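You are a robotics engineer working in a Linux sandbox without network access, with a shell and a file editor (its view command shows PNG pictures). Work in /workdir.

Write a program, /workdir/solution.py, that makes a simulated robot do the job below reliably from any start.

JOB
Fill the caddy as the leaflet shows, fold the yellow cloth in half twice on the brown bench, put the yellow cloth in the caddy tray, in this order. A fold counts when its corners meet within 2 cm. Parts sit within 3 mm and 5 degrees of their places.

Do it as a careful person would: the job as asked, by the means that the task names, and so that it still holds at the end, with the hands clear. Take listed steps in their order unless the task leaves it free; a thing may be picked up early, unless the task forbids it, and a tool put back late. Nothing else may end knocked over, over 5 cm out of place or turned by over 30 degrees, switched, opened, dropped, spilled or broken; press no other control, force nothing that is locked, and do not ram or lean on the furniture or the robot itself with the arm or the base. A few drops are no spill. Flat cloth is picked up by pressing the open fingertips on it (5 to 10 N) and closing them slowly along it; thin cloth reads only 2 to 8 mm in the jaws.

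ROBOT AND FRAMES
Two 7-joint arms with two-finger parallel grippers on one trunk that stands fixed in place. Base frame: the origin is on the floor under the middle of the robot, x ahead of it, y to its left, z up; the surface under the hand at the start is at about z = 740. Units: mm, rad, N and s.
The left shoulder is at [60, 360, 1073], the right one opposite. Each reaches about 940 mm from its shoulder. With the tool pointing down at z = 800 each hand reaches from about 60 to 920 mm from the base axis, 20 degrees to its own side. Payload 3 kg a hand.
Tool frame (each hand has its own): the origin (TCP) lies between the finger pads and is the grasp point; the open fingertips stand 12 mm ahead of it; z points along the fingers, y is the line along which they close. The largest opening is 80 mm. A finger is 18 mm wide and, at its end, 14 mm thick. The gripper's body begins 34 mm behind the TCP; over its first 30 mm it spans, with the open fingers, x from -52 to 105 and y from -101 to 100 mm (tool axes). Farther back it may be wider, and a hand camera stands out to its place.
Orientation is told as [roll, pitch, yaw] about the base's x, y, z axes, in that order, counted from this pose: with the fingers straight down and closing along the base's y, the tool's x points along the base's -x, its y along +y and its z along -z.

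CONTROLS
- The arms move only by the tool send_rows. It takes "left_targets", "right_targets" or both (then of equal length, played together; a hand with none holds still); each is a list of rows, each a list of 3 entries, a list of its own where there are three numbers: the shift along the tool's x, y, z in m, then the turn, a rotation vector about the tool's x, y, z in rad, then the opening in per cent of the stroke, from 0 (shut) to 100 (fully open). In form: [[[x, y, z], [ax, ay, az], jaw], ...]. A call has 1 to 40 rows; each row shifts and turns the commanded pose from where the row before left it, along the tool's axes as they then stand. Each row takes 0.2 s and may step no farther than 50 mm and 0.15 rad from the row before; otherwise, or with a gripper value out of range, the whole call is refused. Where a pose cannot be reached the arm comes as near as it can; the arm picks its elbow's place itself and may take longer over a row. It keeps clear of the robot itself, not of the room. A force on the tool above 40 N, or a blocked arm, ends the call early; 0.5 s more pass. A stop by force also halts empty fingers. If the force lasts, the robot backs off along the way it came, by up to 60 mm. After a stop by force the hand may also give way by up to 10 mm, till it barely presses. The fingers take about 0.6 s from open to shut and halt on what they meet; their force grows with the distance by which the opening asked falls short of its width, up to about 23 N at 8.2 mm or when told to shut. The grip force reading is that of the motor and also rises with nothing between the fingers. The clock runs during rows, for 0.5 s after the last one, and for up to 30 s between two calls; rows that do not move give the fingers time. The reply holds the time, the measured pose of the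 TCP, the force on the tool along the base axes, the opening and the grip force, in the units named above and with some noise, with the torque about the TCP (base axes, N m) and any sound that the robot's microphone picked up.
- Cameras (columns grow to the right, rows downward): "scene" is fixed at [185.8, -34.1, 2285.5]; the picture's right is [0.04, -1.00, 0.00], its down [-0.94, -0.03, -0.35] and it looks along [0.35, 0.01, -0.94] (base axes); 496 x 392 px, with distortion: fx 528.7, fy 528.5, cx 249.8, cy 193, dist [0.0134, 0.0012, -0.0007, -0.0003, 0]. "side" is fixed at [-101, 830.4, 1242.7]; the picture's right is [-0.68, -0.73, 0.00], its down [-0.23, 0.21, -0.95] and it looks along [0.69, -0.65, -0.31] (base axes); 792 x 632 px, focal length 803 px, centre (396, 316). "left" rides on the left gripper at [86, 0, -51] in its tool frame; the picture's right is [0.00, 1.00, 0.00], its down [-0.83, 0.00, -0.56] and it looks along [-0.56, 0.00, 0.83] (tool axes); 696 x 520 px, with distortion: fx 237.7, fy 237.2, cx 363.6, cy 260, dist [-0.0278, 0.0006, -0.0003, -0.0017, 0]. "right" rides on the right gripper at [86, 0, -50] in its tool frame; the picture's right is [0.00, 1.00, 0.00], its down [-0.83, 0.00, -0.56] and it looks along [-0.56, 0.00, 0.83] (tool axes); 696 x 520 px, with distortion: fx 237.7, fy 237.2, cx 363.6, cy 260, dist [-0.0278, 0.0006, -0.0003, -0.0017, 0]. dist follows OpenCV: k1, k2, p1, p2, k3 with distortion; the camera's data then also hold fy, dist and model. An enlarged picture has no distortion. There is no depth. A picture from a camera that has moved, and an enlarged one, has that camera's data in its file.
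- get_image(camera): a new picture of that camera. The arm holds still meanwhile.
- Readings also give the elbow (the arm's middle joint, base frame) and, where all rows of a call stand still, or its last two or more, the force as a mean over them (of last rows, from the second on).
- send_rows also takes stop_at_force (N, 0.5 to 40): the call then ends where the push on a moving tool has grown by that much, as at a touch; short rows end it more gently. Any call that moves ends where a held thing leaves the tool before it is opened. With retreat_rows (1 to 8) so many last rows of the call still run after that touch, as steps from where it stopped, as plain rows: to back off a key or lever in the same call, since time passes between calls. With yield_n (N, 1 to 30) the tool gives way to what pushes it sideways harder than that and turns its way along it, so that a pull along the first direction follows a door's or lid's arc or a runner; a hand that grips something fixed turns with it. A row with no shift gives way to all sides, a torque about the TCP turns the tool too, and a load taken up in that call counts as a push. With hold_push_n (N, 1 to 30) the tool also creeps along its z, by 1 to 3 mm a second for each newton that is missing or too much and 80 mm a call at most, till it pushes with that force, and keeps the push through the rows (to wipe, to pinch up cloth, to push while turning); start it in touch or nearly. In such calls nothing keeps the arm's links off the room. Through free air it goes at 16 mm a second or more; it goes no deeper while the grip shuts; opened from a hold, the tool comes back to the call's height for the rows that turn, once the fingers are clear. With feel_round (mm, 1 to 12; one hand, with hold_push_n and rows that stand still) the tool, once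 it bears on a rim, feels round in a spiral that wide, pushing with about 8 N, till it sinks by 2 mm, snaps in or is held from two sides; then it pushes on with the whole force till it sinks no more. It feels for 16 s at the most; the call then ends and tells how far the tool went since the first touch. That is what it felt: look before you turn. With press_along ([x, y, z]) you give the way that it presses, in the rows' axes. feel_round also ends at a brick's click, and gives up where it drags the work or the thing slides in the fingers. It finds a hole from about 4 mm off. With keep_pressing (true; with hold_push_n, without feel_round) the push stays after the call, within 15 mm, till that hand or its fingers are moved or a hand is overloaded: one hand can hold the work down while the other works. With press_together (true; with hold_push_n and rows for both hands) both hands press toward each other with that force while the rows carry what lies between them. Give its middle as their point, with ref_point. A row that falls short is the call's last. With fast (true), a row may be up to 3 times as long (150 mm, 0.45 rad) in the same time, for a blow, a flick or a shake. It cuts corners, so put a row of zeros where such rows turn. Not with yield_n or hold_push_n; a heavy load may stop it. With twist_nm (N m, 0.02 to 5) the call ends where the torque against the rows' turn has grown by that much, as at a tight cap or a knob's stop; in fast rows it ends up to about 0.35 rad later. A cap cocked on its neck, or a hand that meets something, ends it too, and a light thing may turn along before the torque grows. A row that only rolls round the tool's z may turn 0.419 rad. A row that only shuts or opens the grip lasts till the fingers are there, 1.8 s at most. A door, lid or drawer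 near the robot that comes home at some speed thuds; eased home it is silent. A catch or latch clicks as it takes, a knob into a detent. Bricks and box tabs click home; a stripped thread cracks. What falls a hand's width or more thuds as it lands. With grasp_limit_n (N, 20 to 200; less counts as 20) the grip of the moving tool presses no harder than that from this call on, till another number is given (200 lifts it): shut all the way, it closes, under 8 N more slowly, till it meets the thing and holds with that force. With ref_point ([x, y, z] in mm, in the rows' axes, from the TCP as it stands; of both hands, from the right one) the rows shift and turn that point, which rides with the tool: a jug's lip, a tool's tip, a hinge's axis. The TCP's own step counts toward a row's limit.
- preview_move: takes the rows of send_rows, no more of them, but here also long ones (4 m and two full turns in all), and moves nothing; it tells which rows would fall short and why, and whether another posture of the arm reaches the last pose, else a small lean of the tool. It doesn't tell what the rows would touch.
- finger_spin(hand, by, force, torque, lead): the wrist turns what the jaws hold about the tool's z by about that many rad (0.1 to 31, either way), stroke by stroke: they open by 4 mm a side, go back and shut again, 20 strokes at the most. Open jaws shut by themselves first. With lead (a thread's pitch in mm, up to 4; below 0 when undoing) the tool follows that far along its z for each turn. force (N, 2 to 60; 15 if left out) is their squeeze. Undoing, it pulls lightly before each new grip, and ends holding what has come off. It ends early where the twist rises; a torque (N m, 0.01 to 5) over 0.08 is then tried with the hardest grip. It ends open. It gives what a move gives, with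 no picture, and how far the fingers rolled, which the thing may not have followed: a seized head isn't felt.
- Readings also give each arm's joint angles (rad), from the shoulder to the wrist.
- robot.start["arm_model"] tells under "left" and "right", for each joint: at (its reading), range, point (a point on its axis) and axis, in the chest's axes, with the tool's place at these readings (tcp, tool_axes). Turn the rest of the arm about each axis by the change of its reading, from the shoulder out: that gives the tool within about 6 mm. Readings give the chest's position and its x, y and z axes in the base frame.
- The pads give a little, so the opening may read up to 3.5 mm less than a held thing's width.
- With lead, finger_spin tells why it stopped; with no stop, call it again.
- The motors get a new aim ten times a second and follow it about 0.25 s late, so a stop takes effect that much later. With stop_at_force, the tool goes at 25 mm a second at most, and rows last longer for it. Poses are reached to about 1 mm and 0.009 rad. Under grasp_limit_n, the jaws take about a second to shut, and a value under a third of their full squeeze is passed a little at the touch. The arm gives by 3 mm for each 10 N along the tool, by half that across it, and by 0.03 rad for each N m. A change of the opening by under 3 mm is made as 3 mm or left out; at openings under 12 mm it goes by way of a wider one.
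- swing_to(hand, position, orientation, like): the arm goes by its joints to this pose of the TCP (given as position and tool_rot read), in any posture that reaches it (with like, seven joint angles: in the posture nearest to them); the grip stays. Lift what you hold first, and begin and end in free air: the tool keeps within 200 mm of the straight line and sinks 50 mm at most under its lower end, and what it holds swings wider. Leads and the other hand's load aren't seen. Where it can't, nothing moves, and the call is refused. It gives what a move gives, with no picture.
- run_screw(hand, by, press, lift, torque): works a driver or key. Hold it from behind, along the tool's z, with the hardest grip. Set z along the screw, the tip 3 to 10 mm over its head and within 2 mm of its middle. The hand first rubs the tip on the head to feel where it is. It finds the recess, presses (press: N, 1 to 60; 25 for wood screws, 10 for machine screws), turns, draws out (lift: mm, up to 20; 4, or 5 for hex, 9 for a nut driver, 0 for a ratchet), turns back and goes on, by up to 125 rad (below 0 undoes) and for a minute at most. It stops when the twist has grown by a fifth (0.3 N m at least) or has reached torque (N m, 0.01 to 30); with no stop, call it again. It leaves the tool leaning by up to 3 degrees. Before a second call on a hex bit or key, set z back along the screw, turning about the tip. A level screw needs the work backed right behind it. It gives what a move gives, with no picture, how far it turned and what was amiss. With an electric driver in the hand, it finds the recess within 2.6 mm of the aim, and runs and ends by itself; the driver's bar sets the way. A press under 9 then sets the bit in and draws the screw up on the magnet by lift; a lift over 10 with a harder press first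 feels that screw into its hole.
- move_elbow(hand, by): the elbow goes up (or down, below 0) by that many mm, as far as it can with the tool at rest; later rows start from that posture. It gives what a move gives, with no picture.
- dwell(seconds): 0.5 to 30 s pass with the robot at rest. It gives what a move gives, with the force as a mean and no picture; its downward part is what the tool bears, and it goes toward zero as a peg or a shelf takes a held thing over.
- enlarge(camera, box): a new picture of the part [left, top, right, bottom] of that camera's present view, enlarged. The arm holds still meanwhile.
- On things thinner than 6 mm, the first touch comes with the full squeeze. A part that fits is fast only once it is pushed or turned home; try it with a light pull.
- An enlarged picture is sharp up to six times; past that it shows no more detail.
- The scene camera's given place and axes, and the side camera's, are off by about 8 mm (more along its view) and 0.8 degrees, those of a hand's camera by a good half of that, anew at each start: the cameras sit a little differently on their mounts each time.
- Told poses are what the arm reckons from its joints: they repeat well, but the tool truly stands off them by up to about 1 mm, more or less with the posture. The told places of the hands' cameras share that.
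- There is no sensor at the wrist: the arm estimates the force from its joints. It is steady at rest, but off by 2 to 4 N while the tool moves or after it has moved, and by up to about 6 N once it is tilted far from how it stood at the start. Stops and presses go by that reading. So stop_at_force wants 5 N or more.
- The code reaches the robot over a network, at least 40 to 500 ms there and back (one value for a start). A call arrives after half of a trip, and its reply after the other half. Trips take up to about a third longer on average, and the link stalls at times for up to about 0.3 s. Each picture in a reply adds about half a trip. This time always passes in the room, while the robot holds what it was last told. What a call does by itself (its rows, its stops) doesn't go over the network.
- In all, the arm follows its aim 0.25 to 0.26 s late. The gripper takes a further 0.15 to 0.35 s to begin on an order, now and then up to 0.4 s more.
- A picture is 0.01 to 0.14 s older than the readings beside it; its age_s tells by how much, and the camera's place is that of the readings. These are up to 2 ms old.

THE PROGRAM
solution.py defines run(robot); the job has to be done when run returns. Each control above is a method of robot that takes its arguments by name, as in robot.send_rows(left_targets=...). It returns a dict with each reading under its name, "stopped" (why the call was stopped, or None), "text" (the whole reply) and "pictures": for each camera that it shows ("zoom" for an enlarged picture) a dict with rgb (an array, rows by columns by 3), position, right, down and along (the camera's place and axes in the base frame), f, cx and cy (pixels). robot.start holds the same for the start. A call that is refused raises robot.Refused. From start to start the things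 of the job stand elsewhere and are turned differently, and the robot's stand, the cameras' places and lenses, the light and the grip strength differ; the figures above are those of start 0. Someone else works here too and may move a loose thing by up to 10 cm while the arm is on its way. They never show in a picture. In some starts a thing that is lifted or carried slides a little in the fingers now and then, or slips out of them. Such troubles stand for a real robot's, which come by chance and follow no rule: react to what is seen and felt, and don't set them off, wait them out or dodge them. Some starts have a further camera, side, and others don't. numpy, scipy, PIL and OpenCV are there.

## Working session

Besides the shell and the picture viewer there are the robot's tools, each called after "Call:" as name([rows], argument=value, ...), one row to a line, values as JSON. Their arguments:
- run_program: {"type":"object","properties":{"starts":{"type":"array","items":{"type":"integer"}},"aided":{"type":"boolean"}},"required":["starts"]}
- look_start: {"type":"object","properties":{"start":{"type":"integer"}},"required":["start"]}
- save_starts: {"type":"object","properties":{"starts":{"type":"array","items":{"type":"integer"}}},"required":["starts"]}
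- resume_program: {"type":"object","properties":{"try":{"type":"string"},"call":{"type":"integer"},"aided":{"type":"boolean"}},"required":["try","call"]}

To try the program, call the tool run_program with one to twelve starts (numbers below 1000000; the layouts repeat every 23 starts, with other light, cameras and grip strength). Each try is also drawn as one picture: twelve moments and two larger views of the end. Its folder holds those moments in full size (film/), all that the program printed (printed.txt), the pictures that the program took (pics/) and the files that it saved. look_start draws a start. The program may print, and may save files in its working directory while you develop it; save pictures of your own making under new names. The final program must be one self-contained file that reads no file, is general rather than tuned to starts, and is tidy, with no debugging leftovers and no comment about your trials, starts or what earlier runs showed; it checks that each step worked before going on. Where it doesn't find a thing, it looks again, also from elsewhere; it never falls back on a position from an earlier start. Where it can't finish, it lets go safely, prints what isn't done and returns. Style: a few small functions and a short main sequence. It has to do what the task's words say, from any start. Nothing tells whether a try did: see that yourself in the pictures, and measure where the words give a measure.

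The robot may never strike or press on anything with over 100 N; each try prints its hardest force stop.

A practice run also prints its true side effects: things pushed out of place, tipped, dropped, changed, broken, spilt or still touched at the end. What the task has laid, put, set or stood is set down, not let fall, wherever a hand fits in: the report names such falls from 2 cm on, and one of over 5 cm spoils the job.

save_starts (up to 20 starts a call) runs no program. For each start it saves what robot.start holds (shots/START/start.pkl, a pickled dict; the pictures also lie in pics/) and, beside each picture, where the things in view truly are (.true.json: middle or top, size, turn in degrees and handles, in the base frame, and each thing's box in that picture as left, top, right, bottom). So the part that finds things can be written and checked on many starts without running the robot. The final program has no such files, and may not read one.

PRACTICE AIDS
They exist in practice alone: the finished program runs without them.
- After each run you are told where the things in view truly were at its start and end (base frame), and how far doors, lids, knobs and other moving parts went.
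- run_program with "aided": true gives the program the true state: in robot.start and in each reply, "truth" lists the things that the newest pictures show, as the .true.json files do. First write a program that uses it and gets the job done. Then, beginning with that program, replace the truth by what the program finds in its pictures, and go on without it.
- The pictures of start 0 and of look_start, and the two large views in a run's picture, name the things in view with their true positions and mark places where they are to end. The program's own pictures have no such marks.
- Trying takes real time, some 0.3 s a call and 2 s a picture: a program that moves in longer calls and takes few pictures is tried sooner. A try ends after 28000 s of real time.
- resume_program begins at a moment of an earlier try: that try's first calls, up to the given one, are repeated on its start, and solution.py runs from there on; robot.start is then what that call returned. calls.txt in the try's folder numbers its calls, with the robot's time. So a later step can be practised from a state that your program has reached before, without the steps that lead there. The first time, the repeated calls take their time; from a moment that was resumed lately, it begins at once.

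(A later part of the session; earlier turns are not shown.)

```bash
cd /workdir; ls; ls dev; wc -l dev/*.py | tail -80; cat dev/core.py
```

```text
dev
pics
runs
shots
solution.py
start0
b.sh
ba.py
ba2.py
c1.py
c10.py
c11.py
c12.py
c13.py
c14.py
c15.py
c16.py
c17.py
c18.py
c19.py
c2.py
c3.py
c4.py
c5.py
c6.py
c7.py
c8.py
c9.py
chk.py
cloth.py
cloth_035.py
cloth_051.py
cloth_059.py
cloth_060.py
cloth_clip.py
core.py
dbg.py
e1.py
e2.py
e3.py
f1.py
fill.py
items.py
k2.py
k3.py
kin.py
last.py
lv.py
m.png
m0.py
mk.py
mleft.pkl
mont.py
ov.py
ov0.png
ov1.png
p1.py
p2.py
p3.py
quick.py
r1.py
sh.sh
shape.py
t1.py
t2.py
t3.py
t4.py
t5.py
t6.py
t7.py
t8.py
t9.py
tops.py
v.py
    30 dev/ba.py
    44 dev/ba2.py
    70 dev/c1.py
     9 dev/c10.py
    28 dev/c11.py
    31 dev/c12.py
    57 dev/c13.py
    70 dev/c14.py
    24 dev/c15.py
    22 dev/c16.py
     7 dev/c17.py
    11 dev/c18.py
    45 dev/c19.py
   119 dev/c2.py
    43 dev/c3.py
   105 dev/c4.py
   123 dev/c5.py
    13 dev/c6.py
    14 dev/c7.py
    29 dev/c8.py
    40 dev/c9.py
    10 dev/chk.py
   596 dev/cloth.py
   469 dev/cloth_035.py
   489 dev/cloth_051.py
   544 dev/cloth_059.py
   536 dev/cloth_060.py
   422 dev/cloth_clip.py
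   319 dev/core.py
    81 dev/dbg.py
    23 dev/e1.py
    24 dev/e2.py
     6 dev/e3.py
    17 dev/f1.py
   377 dev/fill.py
   247 dev/items.py
    18 dev/k2.py
    12 dev/k3.py
    26 dev/kin.py
     9 dev/last.py
    14 dev/lv.py
     4 dev/m0.py
     8 dev/mk.py
    13 dev/mont.py
    19 dev/ov.py
    22 dev/p1.py
    34 dev/p2.py
    24 dev/p3.py
    25 dev/quick.py
    11 dev/r1.py
    46 dev/shape.py
    17 dev/t1.py
    13 dev/t2.py
    11 dev/t3.py
    23 dev/t4.py
    14 dev/t5.py
    22 dev/t6.py
    14 dev/t7.py
    17 dev/t8.py
    16 dev/t9.py
    17 dev/tops.py
    27 dev/v.py
  5570 total
from functools import cached_property
from itertools import islice, permutations, product

import cv2
import numpy as np
from scipy.ndimage import gaussian_filter1d, minimum_filter1d
from scipy.optimize import least_squares
from scipy.spatial.transform import Rotation

HANDS = ("left", "right")
SIDE = {"left": 1, "right": -1}
DOWN = np.diag([-1.0, 1.0, -1.0])
UP = np.array([0.0, 0.0, 1.0])
LEVEL = np.eye(3)
BENCH = 740.0


class Trouble(Exception):
    """A step could not be completed."""


# ---------------------------------------------------------------- geometry

def vec(*a):
    return np.array(a, float)


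def at(xy, z):
    return vec(xy[0], xy[1], z)


def norm(v):
    return np.linalg.norm(v, axis=-1)


def unit(v):
    return v / (norm(v)[..., None] + 1e-12)


def turn(rotvec):
    return Rotation.from_rotvec(rotvec).as_matrix()


def circle(n):
    a = np.arange(n) * 2 * np.pi / n
    return np.column_stack([np.cos(a), np.sin(a), 0 * a])


def grid(xs, ys):
    return np.stack(np.meshgrid(xs, ys, [0.0], indexing="ij"), -1).reshape(-1, 3)


def square(span, step):
    return grid(*[np.arange(-span, span + step / 2, step)] * 2)


def aim(yaw=0.0, tilt=0.0):
    """Tool axes with the fingers leaning forward by tilt, then turned about the vertical by yaw."""
    return turn(yaw * UP) @ turn([0, -tilt, 0]) @ DOWN


def yaw_of(hand, axes):
    """The tool's yaw, counted on the side to which this wrist can turn."""
    middle = -0.9 * SIDE[hand]
    return (np.arctan2(-axes[0, 1], axes[1, 1]) - middle + np.pi) % (2 * np.pi) - np.pi + middle


def shoulder(hand):
    return vec(60, 360 * SIDE[hand], 1073)


def bearing(hand, point):
    d = point[:2] - shoulder(hand)[:2]
    return np.arctan2(d[1], d[0])


def spare_reach(hand, point, axes):
    """How many mm the arm could still stretch at this pose."""
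    d = point - 207 * axes[:, 2] - shoulder(hand)
    along = d @ axes[:, 2]
    return 715 - np.hypot(along, np.sqrt(d @ d - along ** 2) - 88)


def within_reach(hand, position, axes):
    """The pose, drawn toward the shoulder as far as the arm needs."""
    while spare_reach(hand, position, axes) < 25:
        position = position + 10 * unit(shoulder(hand) - position + [0, 0, -200]) * [1, 1, 0.1]
    return position, axes


# Balls (x, y, z, radius) that fill a hand and its wrist, in tool axes.
HAND_BALLS = vec((0, 0, -8, 22), *[(0, y, -66, 42) for y in (-66, -33, 0, 33, 66)], (60, 0, -75, 35), (100, 0, -75, 38),
                 *[(0, 0, z, 58) for z in (-130, -180, -230)])


def room_between(one, another):
    """The distance between two hands, each given as (position, axes)."""
    a, b = (position + HAND_BALLS[:, :3] @ axes.T for position, axes in (one, another))
    return (norm(a[:, None] - b) - HAND_BALLS[:, 3] - HAND_BALLS[:, 3:]).min()


# ---------------------------------------------------------------- cameras

def sample(image, pixels):
    """Interpolated values of an image at pixels of any shape; zero outside it."""
    flat = pixels.reshape(-1, 2)
    padded = np.zeros((len(flat) // 1000 * 1000 + 1000, 2), np.float32)
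    padded[:len(flat)] = flat
    out = cv2.remap(image, padded.reshape(-1, 1000, 2), None, cv2.INTER_LINEAR)
    return out.reshape((-1,) + image.shape[2:])[:len(flat)].reshape(pixels.shape[:-1] + image.shape[2:])


class View:
    """A picture with its camera model; mount is the correction of the camera's told place."""

    def __init__(self, picture, mount=np.zeros(6), hand=None, tool=None):
        self.picture, self.hand, self.tool = picture, hand, tool
        self.rgb = picture["rgb"]
        self.focal = vec(picture["f"], picture.get("fy", picture["f"]))
        self.centre = vec(picture["cx"], picture["cy"])
        self.dist = np.asarray(picture.get("dist", np.zeros(5)), float)
        self.maps = {}
        self.remount(mount)

    def remount(self, mount):
        told = np.column_stack([self.picture[k] for k in ("right", "down", "along")])
        self.axes = told @ turn(mount[3:])
        self.eye = self.picture["position"] + told @ mount[:3]

    def pixels(self, points):
        c = (np.asarray(points, float) - self.eye) @ self.axes
        x, y = (np.clip(c[..., k] / np.maximum(c[..., 2], 1e-3), -2.2, 2.2) for k in (0, 1))
        k1, k2, p1, p2, k3 = self.dist
        s = x * x + y * y
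        g = 1 + s * (k1 + s * (k2 + s * k3))
        u = x * g + 2 * p1 * x * y + p2 * (s + 2 * x * x)
        v = y * g + p1 * (s + 2 * y * y) + 2 * p2 * x * y
        return np.stack([u, v], -1) * self.focal + self.centre

    def rays(self, pixels):
        n = (np.asarray(pixels, float).reshape(-1, 1, 2) - self.centre) / self.focal
        n = cv2.undistortPoints(n, LEVEL, self.dist)[:, 0]
        return np.column_stack([n, np.ones(len(n))]) @ self.axes.T

    def on_level(self, pixels, z):
        d = self.rays(pixels)
        return self.eye + d * ((z - self.eye[2]) / d[:, 2])[:, None]

    def shows(self, pixels):
        return sample(self.open, pixels) > 0.99

    @cached_property
    def open(self):
        """One where the view is not blocked by the hand's own fingers and body."""
        mask = np.ones(self.rgb.shape[:2], np.uint8)
        if self.tool:
            position, axes, gap = self.tool
            finger = [(x, gap / 2 + y, z) for x in (-12, 12) for y, z in ((-2, 15), (17, 15), (-2, -12), (8, -34), (42, -34))]
            body = [(x, y, z) for x, z in ((-40, -32), (22, -32), (22, -60)) for y in (-110, 110)]
            for part in (vec(*finger), vec(*finger) * [1, -1, 1], vec(*body)):
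                cv2.fillConvexPoly(mask, cv2.convexHull(self.pixels(position + part @ axes.T).astype(np.int32)), 0)
        return mask.astype(np.float32)

    @cached_property
    def soft(self):
        return cv2.GaussianBlur(self.rgb.astype(np.float32), (0, 0), 0.7)

    @cached_property
    def tint(self):
        """Colours relative to the bench's: log ratios red/green and blue/green, and log brightness."""
        px = self.pixels(grid(np.arange(540, 1000, 8), np.arange(-320, 320, 8) + np.clip(self.eye[1], -200, 200)) + BENCH * UP)
        rgb = sample(self.soft, px[self.shows(px)]) + 1
        warm = (rgb[:, 0] > 1.1 * rgb[:, 2]) & (rgb[:, 0] < 2 * rgb[:, 2])
        bench = np.median(rgb[warm], 0) if warm.sum() > 20 else vec(170, 140, 120)
        f = np.log((self.soft + 12) / (bench + 12))
        return np.stack([f[..., 0] - f[..., 1], f[..., 2] - f[..., 1], f.mean(-1)], -1).astype(np.float32)

    def edges(self, points, across, reach, brighter=False):
        """Finds the strongest edge within reach (mm) across each point.

        Returns which were found, and for these the normal of the plane through the eye and the edge, in camera axes."""
        pixel = norm(points - self.eye)[:, None] / self.focal[0]
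        t = np.linspace(-1, 1, 61) * (reach + 3 * pixel)
        px = self.pixels(points[:, None] + t[..., None] * across[:, None])
        slope = np.gradient(np.sqrt(sample(self.soft, px)), axis=1) / ((t[:, 1:2] - t[:, :1]) / pixel)[..., None]
        strength = np.maximum(slope.sum(2), 0) / 1.7 if brighter else norm(slope)
        best = np.argmax(strength * (np.abs(t) <= reach + pixel), 1)[:, None]
        peak, where = np.take_along_axis(strength, best, 1), np.take_along_axis(t, best, 1)
        weight = np.maximum(strength - 0.6 * peak, 0) * (np.abs(t - where) < 2 * pixel) + 1e-9
        ray = unit(points + across * ((t * weight).sum(1) / weight.sum(1))[:, None] - self.eye)
        found = (peak[:, 0] > 0.2) & self.shows(px[:, 10]) & self.shows(px[:, -11])
        return found, unit(across - ray * (across * ray).sum(1)[:, None])[found] @ self.axes

    def miss(self, points, planes):
        """How far (mm) the points lie off the planes that edges gave."""
        return (((points - self.eye) @ self.axes) * planes).sum(1)


# ---------------------------------------------------------------- the robot

class Bot:
    """Absolute moves and calibrated views on top of the robot's controls."""

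    def __init__(self, robot):
        self.robot = robot
        self.state = dict(robot.start)
        self.jaw = {h: min(80.0, self.gap(h)) for h in HANDS}
        self.mount = {h: np.zeros(6) for h in HANDS}
        self.first = {}
        for h in HANDS:
            picture = self.state["pictures"].get(h) or self.call("get_image", camera=h)["pictures"][h]
            self.first[h] = View(picture), self.pos(h), self.rot(h)

    def call(self, name, **args):
        reply = getattr(self.robot, name)(**args)
        self.state.update(reply)
        return reply

    def pos(self, hand):
        return vec(*self.state[hand + "_position"])

    def rot(self, hand):
        return Rotation.from_euler("xyz", self.state[hand + "_tool_rot"]).as_matrix() @ DOWN

    def gap(self, hand):
        return self.state[hand + "_finger_gap"]

    def force(self, hand):
        return vec(*self.state[hand + "_ft_force"])

    def look(self, hand, points=None):
        """A picture of the hand's camera: whole, or enlarged to the given points."""
        if points is None:
            picture = self.call("get_image", camera=hand)["pictures"][hand]
        else:
            picture = self.call("enlarge", camera=hand, box=self.box_round(hand, points))["pictures"]["zoom"]
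        return View(picture, self.mount[hand], hand, (self.pos(hand), self.rot(hand), self.gap(hand)))

    def box_round(self, hand, points):
        """The part of the hand camera's present view that holds the points, worked out from its first picture."""
        view, position, axes = self.first[hand]
        view.remount(self.mount[hand])
        size = vec(*view.rgb.shape[1::-1])
        px = np.clip(view.pixels(position + (points - self.pos(hand)) @ self.rot(hand) @ axes.T), 0, size)
        half = size / 2 * np.clip((np.ptp(px, axis=0) / size).max() * 1.1, 1 / 5, 0.9)
        middle = np.clip((px.min(0) + px.max(0)) / 2, half, size - half)
        return [int(round(v)) for v in np.r_[middle - half, middle + half]]

    def rows(self, paths, step, spin):
        """Rows for {hand: [(position, axes, opening in mm), ...]}; None keeps a value."""
        now = {h: (self.pos(h), self.rot(h), self.jaw[h]) for h in paths}
        rows = {h: [] for h in paths}
        for k in range(max(map(len, paths.values()))):
            legs, n = {}, 1
            for h, path in paths.items():
                goal = path[min(k, len(path) - 1)]
                (p0, r0, _), now[h] = now[h], tuple(a if b is None else b for a, b in zip(now[h], goal))
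                p, r, _ = now[h]
                yaw = yaw_of(h, r) - yaw_of(h, r0)
                lean = Rotation.from_matrix(r0.T @ turn(-yaw * UP) @ r).as_rotvec()
                legs[h] = p - p0, r0, yaw, lean
                n = max(n, int(np.ceil(max(norm(p - p0) / step, (abs(yaw) + norm(lean)) / spin))))
            for h, (shift, r0, yaw, lean) in legs.items():
                axes = [turn(yaw * t * UP) @ r0 @ turn(lean * t) for t in np.arange(n + 1) / n]
                rows[h] += [[(a.T @ shift / n / 1000).tolist(), Rotation.from_matrix(a.T @ b).as_rotvec().tolist(),
                             float(now[h][2]) / 0.8] for a, b in zip(axes, axes[1:])]
        return rows

    def keeps_apart(self, rows):
        """Whether the rows leave room between the hands."""
        poses = {h: (self.pos(h), self.rot(h)) for h in HANDS}
        least = min(room_between(*poses.values()) - 2, 10)
        for step in zip(*rows.values()):
            for h, (shift, spin, _) in zip(rows, step):
                poses[h] = poses[h][0] + poses[h][1] @ shift * 1000, poses[h][1] @ turn(spin)
            if room_between(*poses.values()) < least:
                return False
        return True

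    def reaches(self, paths):
        """Whether the hands could follow these paths."""
        rows = self.rows(paths, 120, 0.4)
        return self.keeps_apart(rows) and "every row is in reach" in self.robot.preview_move(
            **{h + "_targets": r[:40] for h, r in rows.items()})["text"]

    def play(self, rows, **options):
        if not self.keeps_apart(rows):
            raise Trouble("the hands would meet")
        for i in range(0, max(map(len, rows.values())), 40):
            part = {h: r[i:i + 40] for h, r in rows.items()}
            reply = self.call("send_rows", **{h + "_targets": r for h, r in part.items()}, **options)
            self.jaw.update({h: r[-1][2] * 0.8 for h, r in part.items()})
            if reply["stopped"]:
                return reply["stopped"]

    def both(self, paths, step=45.0, spin=0.145, **options):
        """Moves the hands together; returns why the move was stopped, if it was."""
        return self.play(self.rows(paths, step, spin), **options)

    def move(self, hand, *path, **options):
        return self.both({hand: path}, **options)

    def grip(self, hand, opening, **options):
        return self.play({hand: [[[0, 0, 0], [0, 0, 0], opening / 0.8]]}, **options)

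    def swing(self, hand, position, axes, like):
        """Goes to a pose in the arm's posture nearest to the given joint angles."""
        angles = Rotation.from_matrix(axes @ DOWN).as_euler("xyz")
        try:
            self.call("swing_to", hand=hand, position=position.tolist(), orientation=angles.tolist(), like=like)
        except self.robot.Refused as refusal:
            log("REFUSED", refusal)
            self.move(hand, (position, axes, None))

    def settle(self, hand, position, axes, within=0.4):
        """Corrects the remaining error of a pose."""
        for _ in range(3):
            if norm(self.pos(hand) - position) > within or norm((self.rot(hand) - axes).ravel()) > 0.012:
                self.move(hand, (position, axes, None), step=20)
```

```bash
cd /workdir; cat dev/cloth.py
```

```text
# ---------------------------------------------------------------- seeing the cloth

SIZE = 314.0
TRAY = vec(60, 0, -20)
CHANCE = np.random.default_rng(0)


def ahead(heading):
    return turn(heading * UP)[:, 0]


def heading_of(left, right):
    """The direction that is forward for two hands at these points."""
    return np.arctan2(right[0] - left[0], left[1] - right[1])


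class Outline:
    """The cloth's outline on a level, from one view: its rim in steps of 2 mm, and how deep points lie inside it."""

    def __init__(self, view, near, level=BENCH, reach=400):
        self.eye, self.level, self.origin = view.eye, level, at(near, level + 2) - vec(reach, reach, 0)
        ground = self.origin + grid(np.arange(2 * reach), np.arange(2 * reach))
        mask = (sample(yellow(view), view.pixels(ground)) > 0.5).astype(np.uint8).reshape(2 * reach, -1)
        contours = cv2.findContours(cv2.morphologyEx(mask, cv2.MORPH_OPEN, np.ones((2, 2))), cv2.RETR_EXTERNAL, cv2.CHAIN_APPROX_NONE)[0]
        contour = max(contours, key=cv2.contourArea, default=np.zeros((1, 1, 2), np.int32))
        self.area = cv2.contourArea(contour)
        if self.area < 5000:
            raise Trouble("the cloth was not seen")
        mask = cv2.drawContours(0 * mask, [contour], 0, 1, -1)
        self.inside = cv2.distanceTransform(mask, cv2.DIST_L2, 5)
        self.points = ground[mask.ravel() > 0][::37]
        self.middle = self.points.mean(0)
        rim = gaussian_filter1d(contour[:, 0, ::-1].astype(float), 1.5, axis=0, mode="wrap")
        run = np.r_[0, np.cumsum(norm(np.diff(rim, axis=0)))]
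        steps = np.arange(0, run[-1], 2)
        self.rim = self.origin + np.column_stack([np.interp(steps, run, rim[:, 0]), np.interp(steps, run, rim[:, 1]), 0 * steps])
        self.whole = view.shows(view.pixels(self.rim + 6 * unit(self.rim - self.middle))).all()

    def depth(self, points):
        return sample(self.inside, (points - self.origin)[..., 1::-1])

    def nearest(self, point):
        return self.rim[norm(self.rim - point).argmin()]

    def still_in(self, view):
        """Whether another view shows the cloth where it was, at one of the heights that it may have."""
        points = self.points[self.depth(self.points) > 6]
        pixels = view.pixels(points + np.linspace(0, 0.15, 4)[:, None, None] * (self.eye - points))
        found = sample(yellow(view), pixels).max(0)[view.shows(pixels).all(0)]
        log("still", found.mean(), len(found))
        return found.sum() >= 0.92 * len(found)

    def angles(self, chord):
        """The inner angle (degrees) at each point of the rim, between chords of this length."""
        a, b = (unit(np.roll(self.rim, k * chord // 2, 0) - self.rim) for k in (-1, 1))
        return np.degrees(np.arccos(np.clip((a * b).sum(1), -1, 1))) + 180 * (self.depth(self.rim + 5 * unit(a + b)) < 1)

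    def tips(self):
        """The places where the rim turns sharply outward, each with its likeness to a free corner."""
        near, far = self.angles(20), self.angles(44)
        sharp = np.flatnonzero((near < 148) & (near == minimum_filter1d(near, 25, mode="wrap")))
        return [(self.rim[i], np.exp(-((near[i] - 94) / 22) ** 2 - ((far[i] - 92) / 22) ** 2)) for i in sharp]

    def corners(self):
        """Near left, near right, far right and far left corner."""
        return vec(*[self.rim[(self.rim @ ahead(k * np.pi / 4)).argmax()] for k in (3, -3, -1, 1)])

    def oblong(self, widths, lengths):
        """Whether it is four-sided, with its sides across and along the base's x within these ranges."""
        c = self.corners()
        sides = norm(c - np.roll(c, -1, 0))
        fill = self.area / (norm(np.cross(c[0] - c[2], c[1] - c[3])) / 2)
        log("oblong", sides, round(fill, 3))
        return all(a < side < b for side, (a, b) in zip(sides, [widths, lengths] * 2)) and 0.95 < fill < 1.11

    def lies_open(self):
        """Whether it is spread out, with a whole straight edge and its two corners toward the robot."""
        left, right = self.corners()[:2]
        inward = ahead(heading_of(left, right))
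        free = [max((like for tip, like in self.tips() if norm(tip - corner) < 8), default=0) for corner in (left, right)]
        straight = self.depth(np.linspace(left, right, 12)[1:-1] + 12 * inward).min() > 1 and ((self.rim - left) @ inward).min() > -14
        log("open", round(norm(left - right)), np.round(free, 2), straight, round(self.area / SIZE ** 2, 2))
        return straight and min(free) > 0.35 and abs(norm(left - right) - SIZE) < 9 and self.area > 0.72 * SIZE ** 2 and inward[0] > 0.9

    def spots_near(self, hand, point, heading, front):
        """(cost, place, closing direction) for the spots near the point at which both open fingertips stand on the cloth."""
        spots = point + square(75, 1.5)
        for closing in heading + np.radians([0, -22, 22, -45, 45, -68, 68, -90, 90]):
            outward = SIDE[hand] * ahead(closing + np.pi / 2)
            pads = spots[:, None] + (PINCH / 2 + 7) * vec(-1, 0, 1)[:, None] * ahead(closing)
            fits = (self.depth(pads) > 8).all(1) & (self.depth(pads + 8 * outward) > 7).all(1) & (pads[..., 0] > front + 6).all(1)
            cost = np.where(fits, norm(spots - point) + 16 * abs(closing - heading), np.inf)
            if fits.any() and abs(closing) < 1.9:
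                yield cost.min(), at(spots[cost.argmin()], self.level), closing


def front_in(view):
    """The x at which the view shows the bench's brown giving way to the floor's grey, and how sharply."""
    xs = view.eye[0] + np.arange(-190, 0, 0.5)
    pixels = view.pixels(grid(xs, view.eye[1] + np.arange(-200, 60, 4)).reshape(len(xs), -1, 3) + BENCH * UP)
    warmth = np.clip(sample(view.tint[..., 0] - view.tint[..., 1], pixels), -0.4, 0)
    rise = np.median(gaussian_filter1d(warmth, 3, axis=0, order=1) * view.shows(pixels), 1)
    return xs[rise.argmax()], rise.max()


def find_front(bot, scene):
    """Measures the bench's front edge, to the left of the caddy."""
    withdraw(bot, "right")
    for x, y in ((-120, 330), (-150, 420), (-80, 380)):
        follow(bot, [{"left": raised(bot, 200)["left"]}] + [{"left": viewpoint("left", scene.caddy + [x, y, 0], -np.pi / 2, 980)}] * 2)
        scene.front, sharpness = front_in(bot.look("left"))
        log("front", scene.front, sharpness)
        if sharpness > 0.008:
            return
    raise Trouble("the bench's front edge was not found")


def see_cloth(bot, scene, near):
    """The cloth's outline from above; the left hand looks where it is expected, then round about."""
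    withdraw(bot, "right")
    for around in (None, None, 0, None, 300, None, -300, None):
        place = near if around is None else scene.lane(180) + [0, around, 0]
        follow(bot, [{"left": raised(bot, 140)["left"]}] + [{"left": viewpoint("left", place - [30, 0, 0], 0.0, 1080)}] * 2)
        try:
            cloth = Outline(bot.look("left"), place)
            near = cloth.middle
            if norm(near[:2] - place[:2]) < 150:
                cloth = Outline(bot.look("left", near + 1.15 * (cloth.rim - near)), near, reach=300)
                log("SEEN", round(cloth.area / SIZE ** 2, 2), cloth.whole, trc(bot))
                if cloth.whole:
                    return cloth
        except Trouble:
            pass
    raise Trouble("the cloth was not found")


# ---------------------------------------------------------------- pinching and laying the cloth

PINCH = 52.0


def tool_at(tip, axes, opening=0.0):
    """The tool's pose with the lowest edge of its fingertips at the height of tip."""
    return tip - 12 * axes[:, 2] + (9 * abs(axes[2, 0]) + (opening / 2 + 14) * abs(axes[2, 1])) * UP, axes, opening


def cloth_axes(hand, closing, tilt, lean=0.0):
    """Tool axes that close in this direction, with the wrist tilted outward and leaning back."""
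    return turn(-lean * ahead(closing + np.pi / 2)) @ aim(closing - SIDE[hand] * np.pi / 2, tilt)


def stances(hand, scene, spots):
    """(cost, (place, closing direction, tilt), pose) for the ways in which the hand can stand on these spots, the best first."""
    balls, found = scene.fixtures(), []
    for cost, place, closing in spots:
        for tilt in np.arange(-0.5, 0.4, 0.07):
            pose = tool_at(place, cloth_axes(hand, closing, tilt))[:2]
            spare = min(spare_reach(hand, *pose), clearance(*pose, HULL, balls), 18)
            if spare > 4:
                found.append((cost + 25 * abs(tilt - 0.15) - 1.5 * spare, (place, closing, tilt), pose))
    return sorted(found, key=lambda f: f[0])


def arms_apart(poses):
    """Whether neither wrist comes under the other arm, and the hands have room."""
    wrists = {h: (position - 207 * axes[:, 2])[:2] for h, (position, axes) in poses.items()}
    arms = {h: np.linspace(wrists[h], shoulder(h)[:2], 30) for h in HANDS}
    return all(norm(arms[h] - wrists[other(h)]).min() > 150 for h in HANDS) and room_between(*poses.values()) > 14


def pairings(choices):
    """Grips for both hands out of each one's stances, the best first."""
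    for pair in sorted(product(*choices), key=lambda pair: pair[0][0] + pair[1][0]):
        if arms_apart({h: stance[2] for h, stance in zip(HANDS, pair)}):
            yield {h: stance[1] for h, stance in zip(HANDS, pair)}


def standing(grips, height, opening):
    """The hands' poses this high over their grips {hand: (place, closing direction, tilt)}."""
    return {h: tool_at(place + height * UP, cloth_axes(h, closing, tilt), opening) for h, (place, closing, tilt) in grips.items()}


def paths(poses):
    return {h: [pose[h] for pose in poses] for h in poses[0]}


def holds_cloth(bot, hand):
    return bot.jaw[hand] == 0 and bot.gap(hand) > 0.8


def follow(bot, poses, within=12, **options):
    """Moves through poses {hand: (position, axes, opening)}, and checks that the hands arrive and keep what they held."""
    holding = [h for h in poses[0] if holds_cloth(bot, h) and poses[-1][h][2] == 0]
    stopped = bot.both(paths(poses), **options)
    if not all(holds_cloth(bot, h) for h in holding):
        raise Trouble("the cloth slipped out")
    if max(norm(bot.pos(h) - pose[0]) for h, pose in poses[-1].items()) > within:
        log("SHORT", {h: (bot.pos(h), pose[0]) for h, pose in poses[-1].items()}, re.findall(r"\(row.*", bot.state["text"]))
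        raise Trouble(f"a hand did not get there: {stopped}")


def raised(bot, height):
    return {h: (at(bot.pos(h), max(bot.pos(h)[2], BENCH + height)), None, bot.jaw[h]) for h in HANDS}


def withdraw(bot, hand):
    """Takes a hand up and away to its side, turning it only when it is clear of the other."""
    up = at(bot.pos(hand), max(bot.pos(hand)[2], BENCH + 150))
    away = up + 130 * unit(at(parked(hand)[0] - up, 0)) + 60 * UP
    if norm(up - parked(hand)[0]) > 20:
        path = [(up, None, max(bot.jaw[hand], 26)), (away, None, None), parked(hand)]
        bot.move(hand, *path)
        if norm(bot.pos(hand) - parked(hand)[0]) > 20:
            bot.move(other(hand), (bot.pos(other(hand)) + 170 * UP, None, None))
            follow(bot, [{hand: pose} for pose in path[1:]])


def press(bot, hands, openings):
    """Runs the fingers through the openings while their tips press on the cloth; goes on from where a stop left them."""
    for _ in range(3):
        if not bot.play({h: [[[0, 0, 0], [0, 0, 0], opening / 0.8] for opening in openings] for h in hands}, hold_push_n=11):
            break
        openings = [opening for opening in openings if opening < max(map(bot.gap, hands))] or [0]


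def check_unmoved(bot, hand, cloth):
    if not cloth.still_in(bot.look(hand)):
        raise Trouble("the cloth has been moved")


def pinch(bot, cloth, grips):
    """Pinches up the cloth where it was seen; if a hand comes up empty, the pleats are spread out again."""
    hands = list(grips)
    log("AT", *[f"{g[0][0]:.0f} {g[0][1]:.0f} {np.cos(g[1]):.2f} {np.sin(g[1]):.2f}" for g in grips.values()])
    check_unmoved(bot, hands[0], cloth)
    follow(bot, [standing(grips, 12, PINCH)] * 2, step=30)
    press(bot, hands, [PINCH] * 4 + list(np.linspace(PINCH, 0, 8)) + [0])
    bot.both(paths([standing(grips, z, 0) for z in (8, 20, 20)]))
    log("pinched", gaps(bot), trc(bot))
    if not all(holds_cloth(bot, h) for h in hands):
        bot.both(paths([standing(grips, 6, 0)]))
        press(bot, hands, [0] * 3 + list(np.linspace(6, PINCH, 7)) + [PINCH] * 2)
        bot.both(paths([standing(grips, z, PINCH) for z in (20, 130)]))
        raise Trouble("the pinch did not take")


class Hold:
    """Both hands on the cloth, side by side: the ways to their grips and from there to a place over the bench's front."""

    TILT = 0.25

    def __init__(self, grips, front):
        self.grips, self.front = grips, front
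        left, right = (grips[h][0] for h in HANDS)
        self.span, middle, heading = norm(left - right) - 2, (left + right) / 2, heading_of(left, right)
        near = HANDS[int(heading < 0)]
        self.approach = [standing(grips, z, PINCH) for z in (150, 130, 130)]
        self.approach[0][near] = self.approach[0][near][0] + 110 * SIDE[near] * ahead(heading + np.pi / 2), *self.approach[0][near][1:]
        self.lift = [standing({h: (self.side(h, at(middle + t * (front - middle), BENCH), (1 - t) * heading), (1 - t) * closing, tilt + t * (self.TILT - tilt))
                               for h, (_, closing, tilt) in grips.items()}, max(t * (front[2] - BENCH), 220), 0)
                     for t in np.linspace(0, 1, 7)]
        self.way = paths(self.approach + [standing(grips, 0, PINCH)] + self.lift)

    def side(self, hand, middle, heading=0.0):
        return middle + SIDE[hand] * self.span / 2 * ahead(heading + np.pi / 2)

    def pose(self, middle, lean=0.0, opening=0.0):
        return {h: tool_at(self.side(h, middle), cloth_axes(h, 0, self.TILT, lean), opening) for h in HANDS}

    def stretch(self, bot):
        """Draws the hands apart till the cloth between them is taut."""
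        self.span = 410.0
        follow(bot, [self.pose(self.front)], within=np.inf, step=2.5, stop_at_force=6)
        self.span = norm(np.subtract(*[bot.pos(h) + 12 * bot.rot(h)[:, 2] for h in HANDS])) - 7
        log("stretched", round(self.span), gaps(bot), trc(bot))


# ---------------------------------------------------------------- opening the cloth out

def tip_pairs(cloth, held, doubt):
    """Pairs of tips by which to lift the cloth, the most promising first; doubt shuffles them.

    A heap is best taken by its two ends, anything wider by the free corners of a long edge, away from where it was last held."""
    heap, pairs = cloth.area < 0.33 * SIZE ** 2, []
    for (a, a_free), (b, b_free) in permutations(cloth.tips(), 2):
        heading, length = heading_of(a, b), norm(a - b)
        beside = (cloth.points - a) @ ahead(heading)
        outside = min((beside > 0).mean(), (beside < 0).mean())
        again = sum(min((norm(p[:2] - place[:2]) for place, _ in held.values()), default=100) < 75 for p in (a, b))
< truncated lines 292-307 >
...              for h, tip in zip(HANDS, tips)]
        choices = [stances(h, scene, cloth.spots_near(h, aim_at, heading, scene.front)) for h, aim_at in zip(HANDS, aims)]
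        log("flap", thick, round(flap))
        for grips in islice(pairings(choices), 0, 20, 6):
            yield Hold(grips, scene.lane(70, length) + 315 * UP)


def spread(bot, scene, cloth, hold):
    """Lifts the cloth with both hands, stretches it, and draws it over the bench's front edge.

    Returns {hand: (where it let go, the thickness that it held)}."""
    log("hold", {h: (g[0][:2].round(), round(np.degrees(g[1])), round(g[2], 2)) for h, g in hold.grips.items()})
    follow(bot, hold.approach)
    pinch(bot, cloth, hold.grips)
    follow(bot, hold.lift, step=35)
    hold.stretch(bot)
    front, late, end, stroke = (scene.lane(x, hold.span + 15) + z * UP for x, z in ((-80, 315), (158, 40), (245, 10), (285, 7)))
    follow(bot, [hold.pose(front)] * 4, step=24)
    follow(bot, [hold.pose(front - 168 * UP), hold.pose(late, 0.12), hold.pose(end, 0.25)], within=40, step=24)
    held = {h: (hold.side(h, end + [25, 0, 0]), bot.gap(h)) for h in HANDS}
    log("laid", gaps(bot), trc(bot))
    bot.both({h: [(None, None, 26)] for h in HANDS})
    bot.both(paths([hold.pose(stroke, 0.25, 26)]), step=14)
    follow(bot, [raised(bot, 140)], within=40)
    return held


def drag_out(bot, scene, hand):
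    """Lifts the cloth with the one hand that holds it, and lays it out along the bench; returns where it let go."""
    withdraw(bot, other(hand))
    stations = [at(bot.pos(hand), max(bot.pos(hand)[2], BENCH + 330)), scene.lane(90) + [0, -150, 400], scene.lane(130) + [0, 215, 30]]
    poses = [{hand: (*within_reach(hand, place, aim(bearing(hand, place), 0.35)), 0)} for place in stations]
    follow(bot, [{hand: raised(bot, 120)[hand]}] + poses, step=30)
    bot.grip(hand, 60)
    return {hand: (bot.pos(hand), 0)}


def shake_out(bot, scene, cloth, held):
    """Takes the cloth with one hand, by a tip far from where it was last held, and lays it anew."""
    away = np.mean([cloth.middle] + [place for place, _ in held.values()], 0)
    tips = [tip for tip, free in sorted(cloth.tips(), key=lambda t: -norm(t[0] - away) - CHANCE.uniform(0, 60) - 40 * t[1])]
    for tip, hand in product(tips + [cloth.middle], HANDS):
        spots = cloth.spots_near(hand, tip, bearing(hand, tip) + SIDE[hand] * 0.8, scene.front)
        for _, grip, _ in stances(hand, scene, spots)[:12:6]:
            approach = [{other(hand): parked(other(hand)), **standing({hand: grip}, z, PINCH)} for z in (170, 130, 0)]
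            if bot.reaches(paths(approach)):
                log("shake")
                follow(bot, approach[:2])
                pinch(bot, cloth, {hand: grip})
                return drag_out(bot, scene, hand)
    raise Trouble("the cloth is out of reach")


def open_out(bot, scene, cloth, held, doubt):
    """One step toward a flat cloth; doubt counts the steps that have not helped. Returns where the hands let go."""
    pairs = [] if cloth.area < 0.4 * SIZE ** 2 and doubt % 3 == 2 else tip_pairs(cloth, held, doubt)
    hold = next((hold for hold in opening_holds(scene, cloth, pairs, held, doubt) if bot.reaches(hold.way)), None)
    return spread(bot, scene, cloth, hold) if hold else shake_out(bot, scene, cloth, held)


# ---------------------------------------------------------------- folding and stowing

OVERHANG = 18.0
ELBOW_OUT = [-0.3, 0.7, 0.6, 2.4, -2.4, 0.7, 1.0]


def slide(bot, cloth, poses):
    """Presses the fingertips lightly on the cloth at the first of the poses, and slides it along the others."""
    def lifted(pose, height):
        return {h: (position + height * UP, axes, opening) for h, (position, axes, opening) in pose.items()}

    follow(bot, [lifted(poses[0], 140)] * 2)
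    check_unmoved(bot, "left", cloth)
    follow(bot, [lifted(poses[0], 14)] * 2, step=30)
    rows = bot.rows(paths([lifted(pose, 14) for pose in poses[1:]]), 9, 0.09)
    rest = [[[0, 0, 0], [0, 0, 0], poses[0]["left"][2] / 0.8]]
    bot.play({h: 7 * rest + rows[h] + 2 * rest for h in rows}, hold_push_n=9)
    bot.both(paths([lifted(poses[-1], 120)]))
    log("slid", trc(bot))


def turn_round(bot, scene, cloth):
    """Turns the doubled cloth by a right angle, so that its open side is on the left; returns where it then lies."""
    heading, goal = heading_of(*cloth.corners()[:2]), scene.lane(180)
    way = (cloth.middle, heading), (goal, heading), (goal, heading - np.pi / 2)
    slide(bot, cloth, [{"left": tool_at(at(place, BENCH), aim(yaw), 80)} for place, yaw in way])
    return goal


def near_end(cloth):
    """The near corners, the ways along the sides from them, and the ways in from them to where the hands go."""
    corners = cloth.corners()
    doubled = norm(corners[0] - corners[1]) < 0.75 * SIZE
    return corners[:2], unit(corners[[3, 2]] - corners[:2]), vec((0, -16, 0), (0, 32 if doubled else 16, 0)), doubled


def slide_out(bot, scene, cloth):
    """Slides the cloth by its near corners till they overhang the bench's front; returns where it then lies."""
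    corners, along, inset, doubled = near_end(cloth)
    width = norm(corners[0] - corners[1])
    places = corners + 42 * along + inset @ turn(heading_of(*corners) * UP).T
    goals = scene.lane(42 - OVERHANG, width - 20) + vec((0, width / 2, 0), (0, -width / 2, 0)) + inset
    slide(bot, cloth, [{h: tool_at(at(point, BENCH), cloth_axes(h, heading, 0.17)) for h, point in zip(HANDS, points)}
                       for points, heading in ((places, heading_of(*corners)), (goals, 0))])
    return cloth.middle + (goals - places).mean(0)


def overhangs(scene, cloth):
    """Whether the cloth's near edge is ready to be taken from the front."""
    left, right = cloth.corners()[:2]
    log("overhang", scene.front - left[0], scene.front - right[0])
    return all(abs(scene.front - OVERHANG - x) < 6 for x in (left[0], right[0])) and right[1] > scene.caddy[1] + 205


def clipping(points, height, lean, opening=0.0):
    """Poses of hands that lean back, with the tips of their lower fingers this high over the points {hand: point}."""
    ys = [point[1] for point in points.values()]
    tilts = {h: (0.15 * (np.ptp(ys) < 150) - SIDE[h] * np.mean(ys) / 1200) * (len(points) > 1) for h in points}
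    axes = {h: cloth_axes(h, 0, tilts[h], lean) for h in points}
    shift = opening / 2 * vec(np.cos(lean), 0, np.sin(lean))
    return {h: (at(point, BENCH + height) + shift - 12 * axes[h][:, 2], axes[h], opening) for h, point in points.items()}


def shifted(points, x, outward=0.0):
    return {h: point + [x, SIDE[h] * outward, 0] for h, point in points.items()}


def clip(bot, cloth, points, leans):
    """Takes an edge that overhangs the bench by its faces, hand by hand: the lower finger lifts it, the upper one closes on it.

    Returns the lean, out of those given, that the arms allow."""
    for hand, (position, axes, _) in list(clipping(shifted(points, -60), 150, leans[0], 64).items())[::-1]:
        bot.swing(hand, position + [0, 50 * SIDE[hand], 0], axes, ELBOW_OUT)
    check_unmoved(bot, "right", cloth)
    ways = {lean: [clipping(shifted(points, x), -30, lean, 64) for x in (-55, -6)] for lean in leans}
    lean = next((lean for lean in leans if bot.reaches(paths(ways[lean]))), None)
    if lean is None:
        raise Trouble("the edge of the cloth is out of reach")
    follow(bot, ways[lean][:1] * 2)
    follow(bot, ways[lean][1:] * 2, step=15)
    for hand in points:
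        follow(bot, [{hand: clipping(points, 3, lean, 54)[hand]}] * 2, step=10)
        follow(bot, [{hand: clipping(points, 3, lean, opening)[hand]} for opening in (44, 34, 24, 15, 7, 0, 0, 0)])
        log("posture", hand, vec(*bot.state[hand + "_joint angles"]), bot.state[hand + "_elbow"], bot.pos(hand) - clipping(points, 3, lean)[hand][0])
    log("clipped", lean, gaps(bot), [p[:2].round(1) for p in points.values()], trc(bot))
    return lean


def unclip(bot, points, height, lean):
    follow(bot, [clipping(points, height, lean, 28)] * 4)
    follow(bot, [clipping(shifted(points, -50), height - 4, lean, 28)], step=10)
    follow(bot, [clipping(shifted(points, -60, 20), 150, 0.4, 28)])


def fold(bot, scene, cloth):
    """Lifts the cloth by its overhanging end, draws the other end onto the bench, and lays the first back on it.

    Returns where it then lies."""
    corners, along, inset, doubled = near_end(cloth)
    depth = (scene.front - 3 - corners[:, :1]) / along[:, :1]
    clips = dict(zip(HANDS, corners + depth * along + inset))
    log("depth", depth.ravel(), corners[:, :2].round(1).tolist())
    lean = clip(bot, cloth, clips, (0.7, 0.6, 0.5))
    if min(map(bot.gap, HANDS)) < (2.4 if doubled else 1.0):
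        unclip(bot, clips, 3, lean)
        raise Trouble("a layer was left out")
    follow(bot, [clipping(clips, 40, lean), clipping(shifted(clips, -20), 200, 0.4), clipping(shifted(clips, -67), 290, 0.3)]
           + [clipping(shifted(clips, -67), 200, 0.3)] * 3, step=20, spin=0.1)
    log("hang", gaps(bot), trc(bot))
    follow(bot, [clipping(shifted(clips, x), z, 0.4) for x, z in ((163, 90), (285, 50))], step=18)
    follow(bot, [clipping(shifted(clips, 188), 135, 0.3)] * 2, step=14)
    under = vec(*[Outline(bot.look(h), clips[h], reach=125).corners()[k] for k, h in enumerate(HANDS)])
    log("apex", under[:, :2].round(1).tolist(), gaps(bot), trc(bot))
    if norm(under - corners - [40, 0, 0]).max() > 55:
        under = corners + [40, 0, 0]
    left, right = under + (inset + (depth + (14 if doubled else 9)) * [1, 0, 0]) @ turn(heading_of(*under) * UP).T
    goal = {"left": right + min(norm(left - right), norm(clips["left"] - clips["right"]) + 2) * unit(left - right), "right": right}
    follow(bot, [clipping(shifted(goal, 70), 90, 0.5), clipping(shifted(goal, 20), 45, lean)] + [clipping(goal, 18, lean)] * 2, step=12, spin=0.08)
    log("laid", gaps(bot), [p[:2].round(1) for p in goal.values()], [(bot.pos(h) - clipping(goal, 18, lean)[h][0]).round(1) for h in HANDS], trc(bot))
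    unclip(bot, goal, 18, lean)
    return under.mean(0) + [80, 0, 0]


def clip_point(cloth):
    """Where the near edge of the twice folded cloth is taken: beside its open corner."""
    left, right = cloth.corners()[:2]
    return left + 45 * unit(right - left)


def into_tray(scene, y, z, lean, opening=0.0):
    """The right hand's pose, turned to face left, with the tip of its lower finger over the tray."""
    tray = scene.caddy + scene.caddy_axes @ TRAY - [35, 0, 0]
    tilt = np.clip((12 - min(spare_reach("right", tray + [0, dy, 30], aim(np.pi)) for dy in (-90, 190))) / 170, 0, 0.25)
    axes = turn([lean, 0, 0]) @ aim(np.pi, -tilt)
    return {"right": (tray + [0, y, z] + opening / 2 * vec(0, np.cos(lean), np.sin(lean)) - 12 * axes[:, 2], axes, opening)}


def stow(bot, scene, cloth):
    """Takes all layers of the folded cloth where it overhangs the bench, and draws it over the tray's left wall."""
    point = {"right": vec(scene.front - 3, clip_point(cloth)[1], BENCH)}
    withdraw(bot, "left")
    lean = clip(bot, cloth, point, (0.8, 0.7, 0.6))
    if bot.gap("right") < 3.6:
        unclip(bot, point, 3, lean)
        raise Trouble("a layer was left out")
    follow(bot, [clipping(point, 40, lean), clipping(shifted(point, 40), 210, 0.1)] + [into_tray(scene, 190, 205, 0.1)] * 4, step=18, spin=0.11)
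    log("hang", gaps(bot), trc(bot))
    way = (190, 150, 0.1), (130, 115, 0.15), (70, 78, 0.2), (-5, 36, 0.25), (-50, 17, 0.25), (-50, 17, 0.25)
    follow(bot, [into_tray(scene, *place) for place in way], step=12)
    log("laid", gaps(bot), trc(bot))
    follow(bot, [into_tray(scene, -50, 17, 0.25, 22)] * 4)
    follow(bot, [into_tray(scene, *place, 22) for place in ((-74, 30, 0.25), (-85, 60, 0.25), (-85, 180, 0.1))], step=10)


def see_tray(bot, scene):
    """The outline of the cloth in the tray."""
    tray = scene.caddy + scene.caddy_axes @ TRAY
    follow(bot, [{"right": viewpoint("right", tray + [20, 0, 0], np.pi, 1000, 60)}] * 2)
    cloth = Outline(bot.look("right", tray + square(130, 130)), tray, tray[2] + 6, 200)
    log("TRAY", rel(bot))
    return cloth


def recover(bot, scene):
    """Lays down whatever cloth a hand still holds; returns where it let go."""
    for hand in HANDS:
        if holds_cloth(bot, hand):
            try:
                return drag_out(bot, scene, hand)
            except Trouble as trouble:
                log("TROUBLE in recover", trouble)
    return {}


def next_step(scene, cloth, folds):
    """What is to be done next, and how many folds the cloth has: none, unless it looks as the folds made should leave it."""
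    whole, half = (SIZE - 16, SIZE + 14), (SIZE / 2 - 16, SIZE / 2 + 16)
    if folds == 1 and cloth.oblong(whole, half):
        return turn_round, 1
    if folds == 1 and cloth.oblong(half, whole) or folds == 2 and cloth.oblong(half, half) or folds == 0 and cloth.lies_open():
        return slide_out if not overhangs(scene, cloth) else stow if folds == 2 else fold, folds
    return open_out, 0


def fold_and_stow(bot, scene):
    """Opens the cloth out, folds it twice and puts it in the tray; looks after each step, and starts over where one has failed."""
    find_front(bot, scene)
    folds, tries, near, held, best, doubt = None, 0, scene.cloth, {}, 0, 0
    for _ in range(STEPS):
        cloth = see_cloth(bot, scene, near)
        (step, folds), near = next_step(scene, cloth, folds if tries < 4 else None), scene.lane(160)
        log("STATE", folds, step.__name__, tries, doubt, rel(bot))
        if folds and step != open_out:
            closeups(bot, cloth, folds)
        tries += 1
        try:
            if step == open_out:
                best, doubt, tries = (cloth.area, 0, 0) if cloth.area > 1.06 * best else (0.95 * best, doubt + 1, 0)
                held = open_out(bot, scene, cloth, held, doubt)
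                continue
            near = step(bot, scene, cloth)
            if step == fold:
                folds, tries, held, best = folds + 1, 0, {}, 0
            if step == stow:
                cloth = see_tray(bot, scene)
                cloth.oblong((0, 1), (0, 1))
                tray_closeup(bot, scene, cloth)
                return
        except Trouble as trouble:
            log("TROUBLE", trouble, gaps(bot), trc(bot))
            held = recover(bot, scene) or held
    raise Trouble("the cloth is not folded")


def closeups(bot, cloth, folds):
    c = cloth.corners()
    point = c[1] if folds == 1 and norm(c[0] - c[1]) > 240 else c[0]
    follow(bot, [{"left": (at(point, BENCH + 130) + [86 + 30, 0, 0], aim(), 80)}] * 2)
    bot.look("left", point + square(40, 40))
    log("CLOSE", rel(bot))


def tray_closeup(bot, scene, cloth):
    point = cloth.corners()[1]
    follow(bot, [{"right": viewpoint("right", point + [20, 0, 0], np.pi, BENCH + 170, 60)}] * 2)
    bot.look("right", point + square(40, 40))
    log("CLOSE", rel(bot))


STEPS = 18
```

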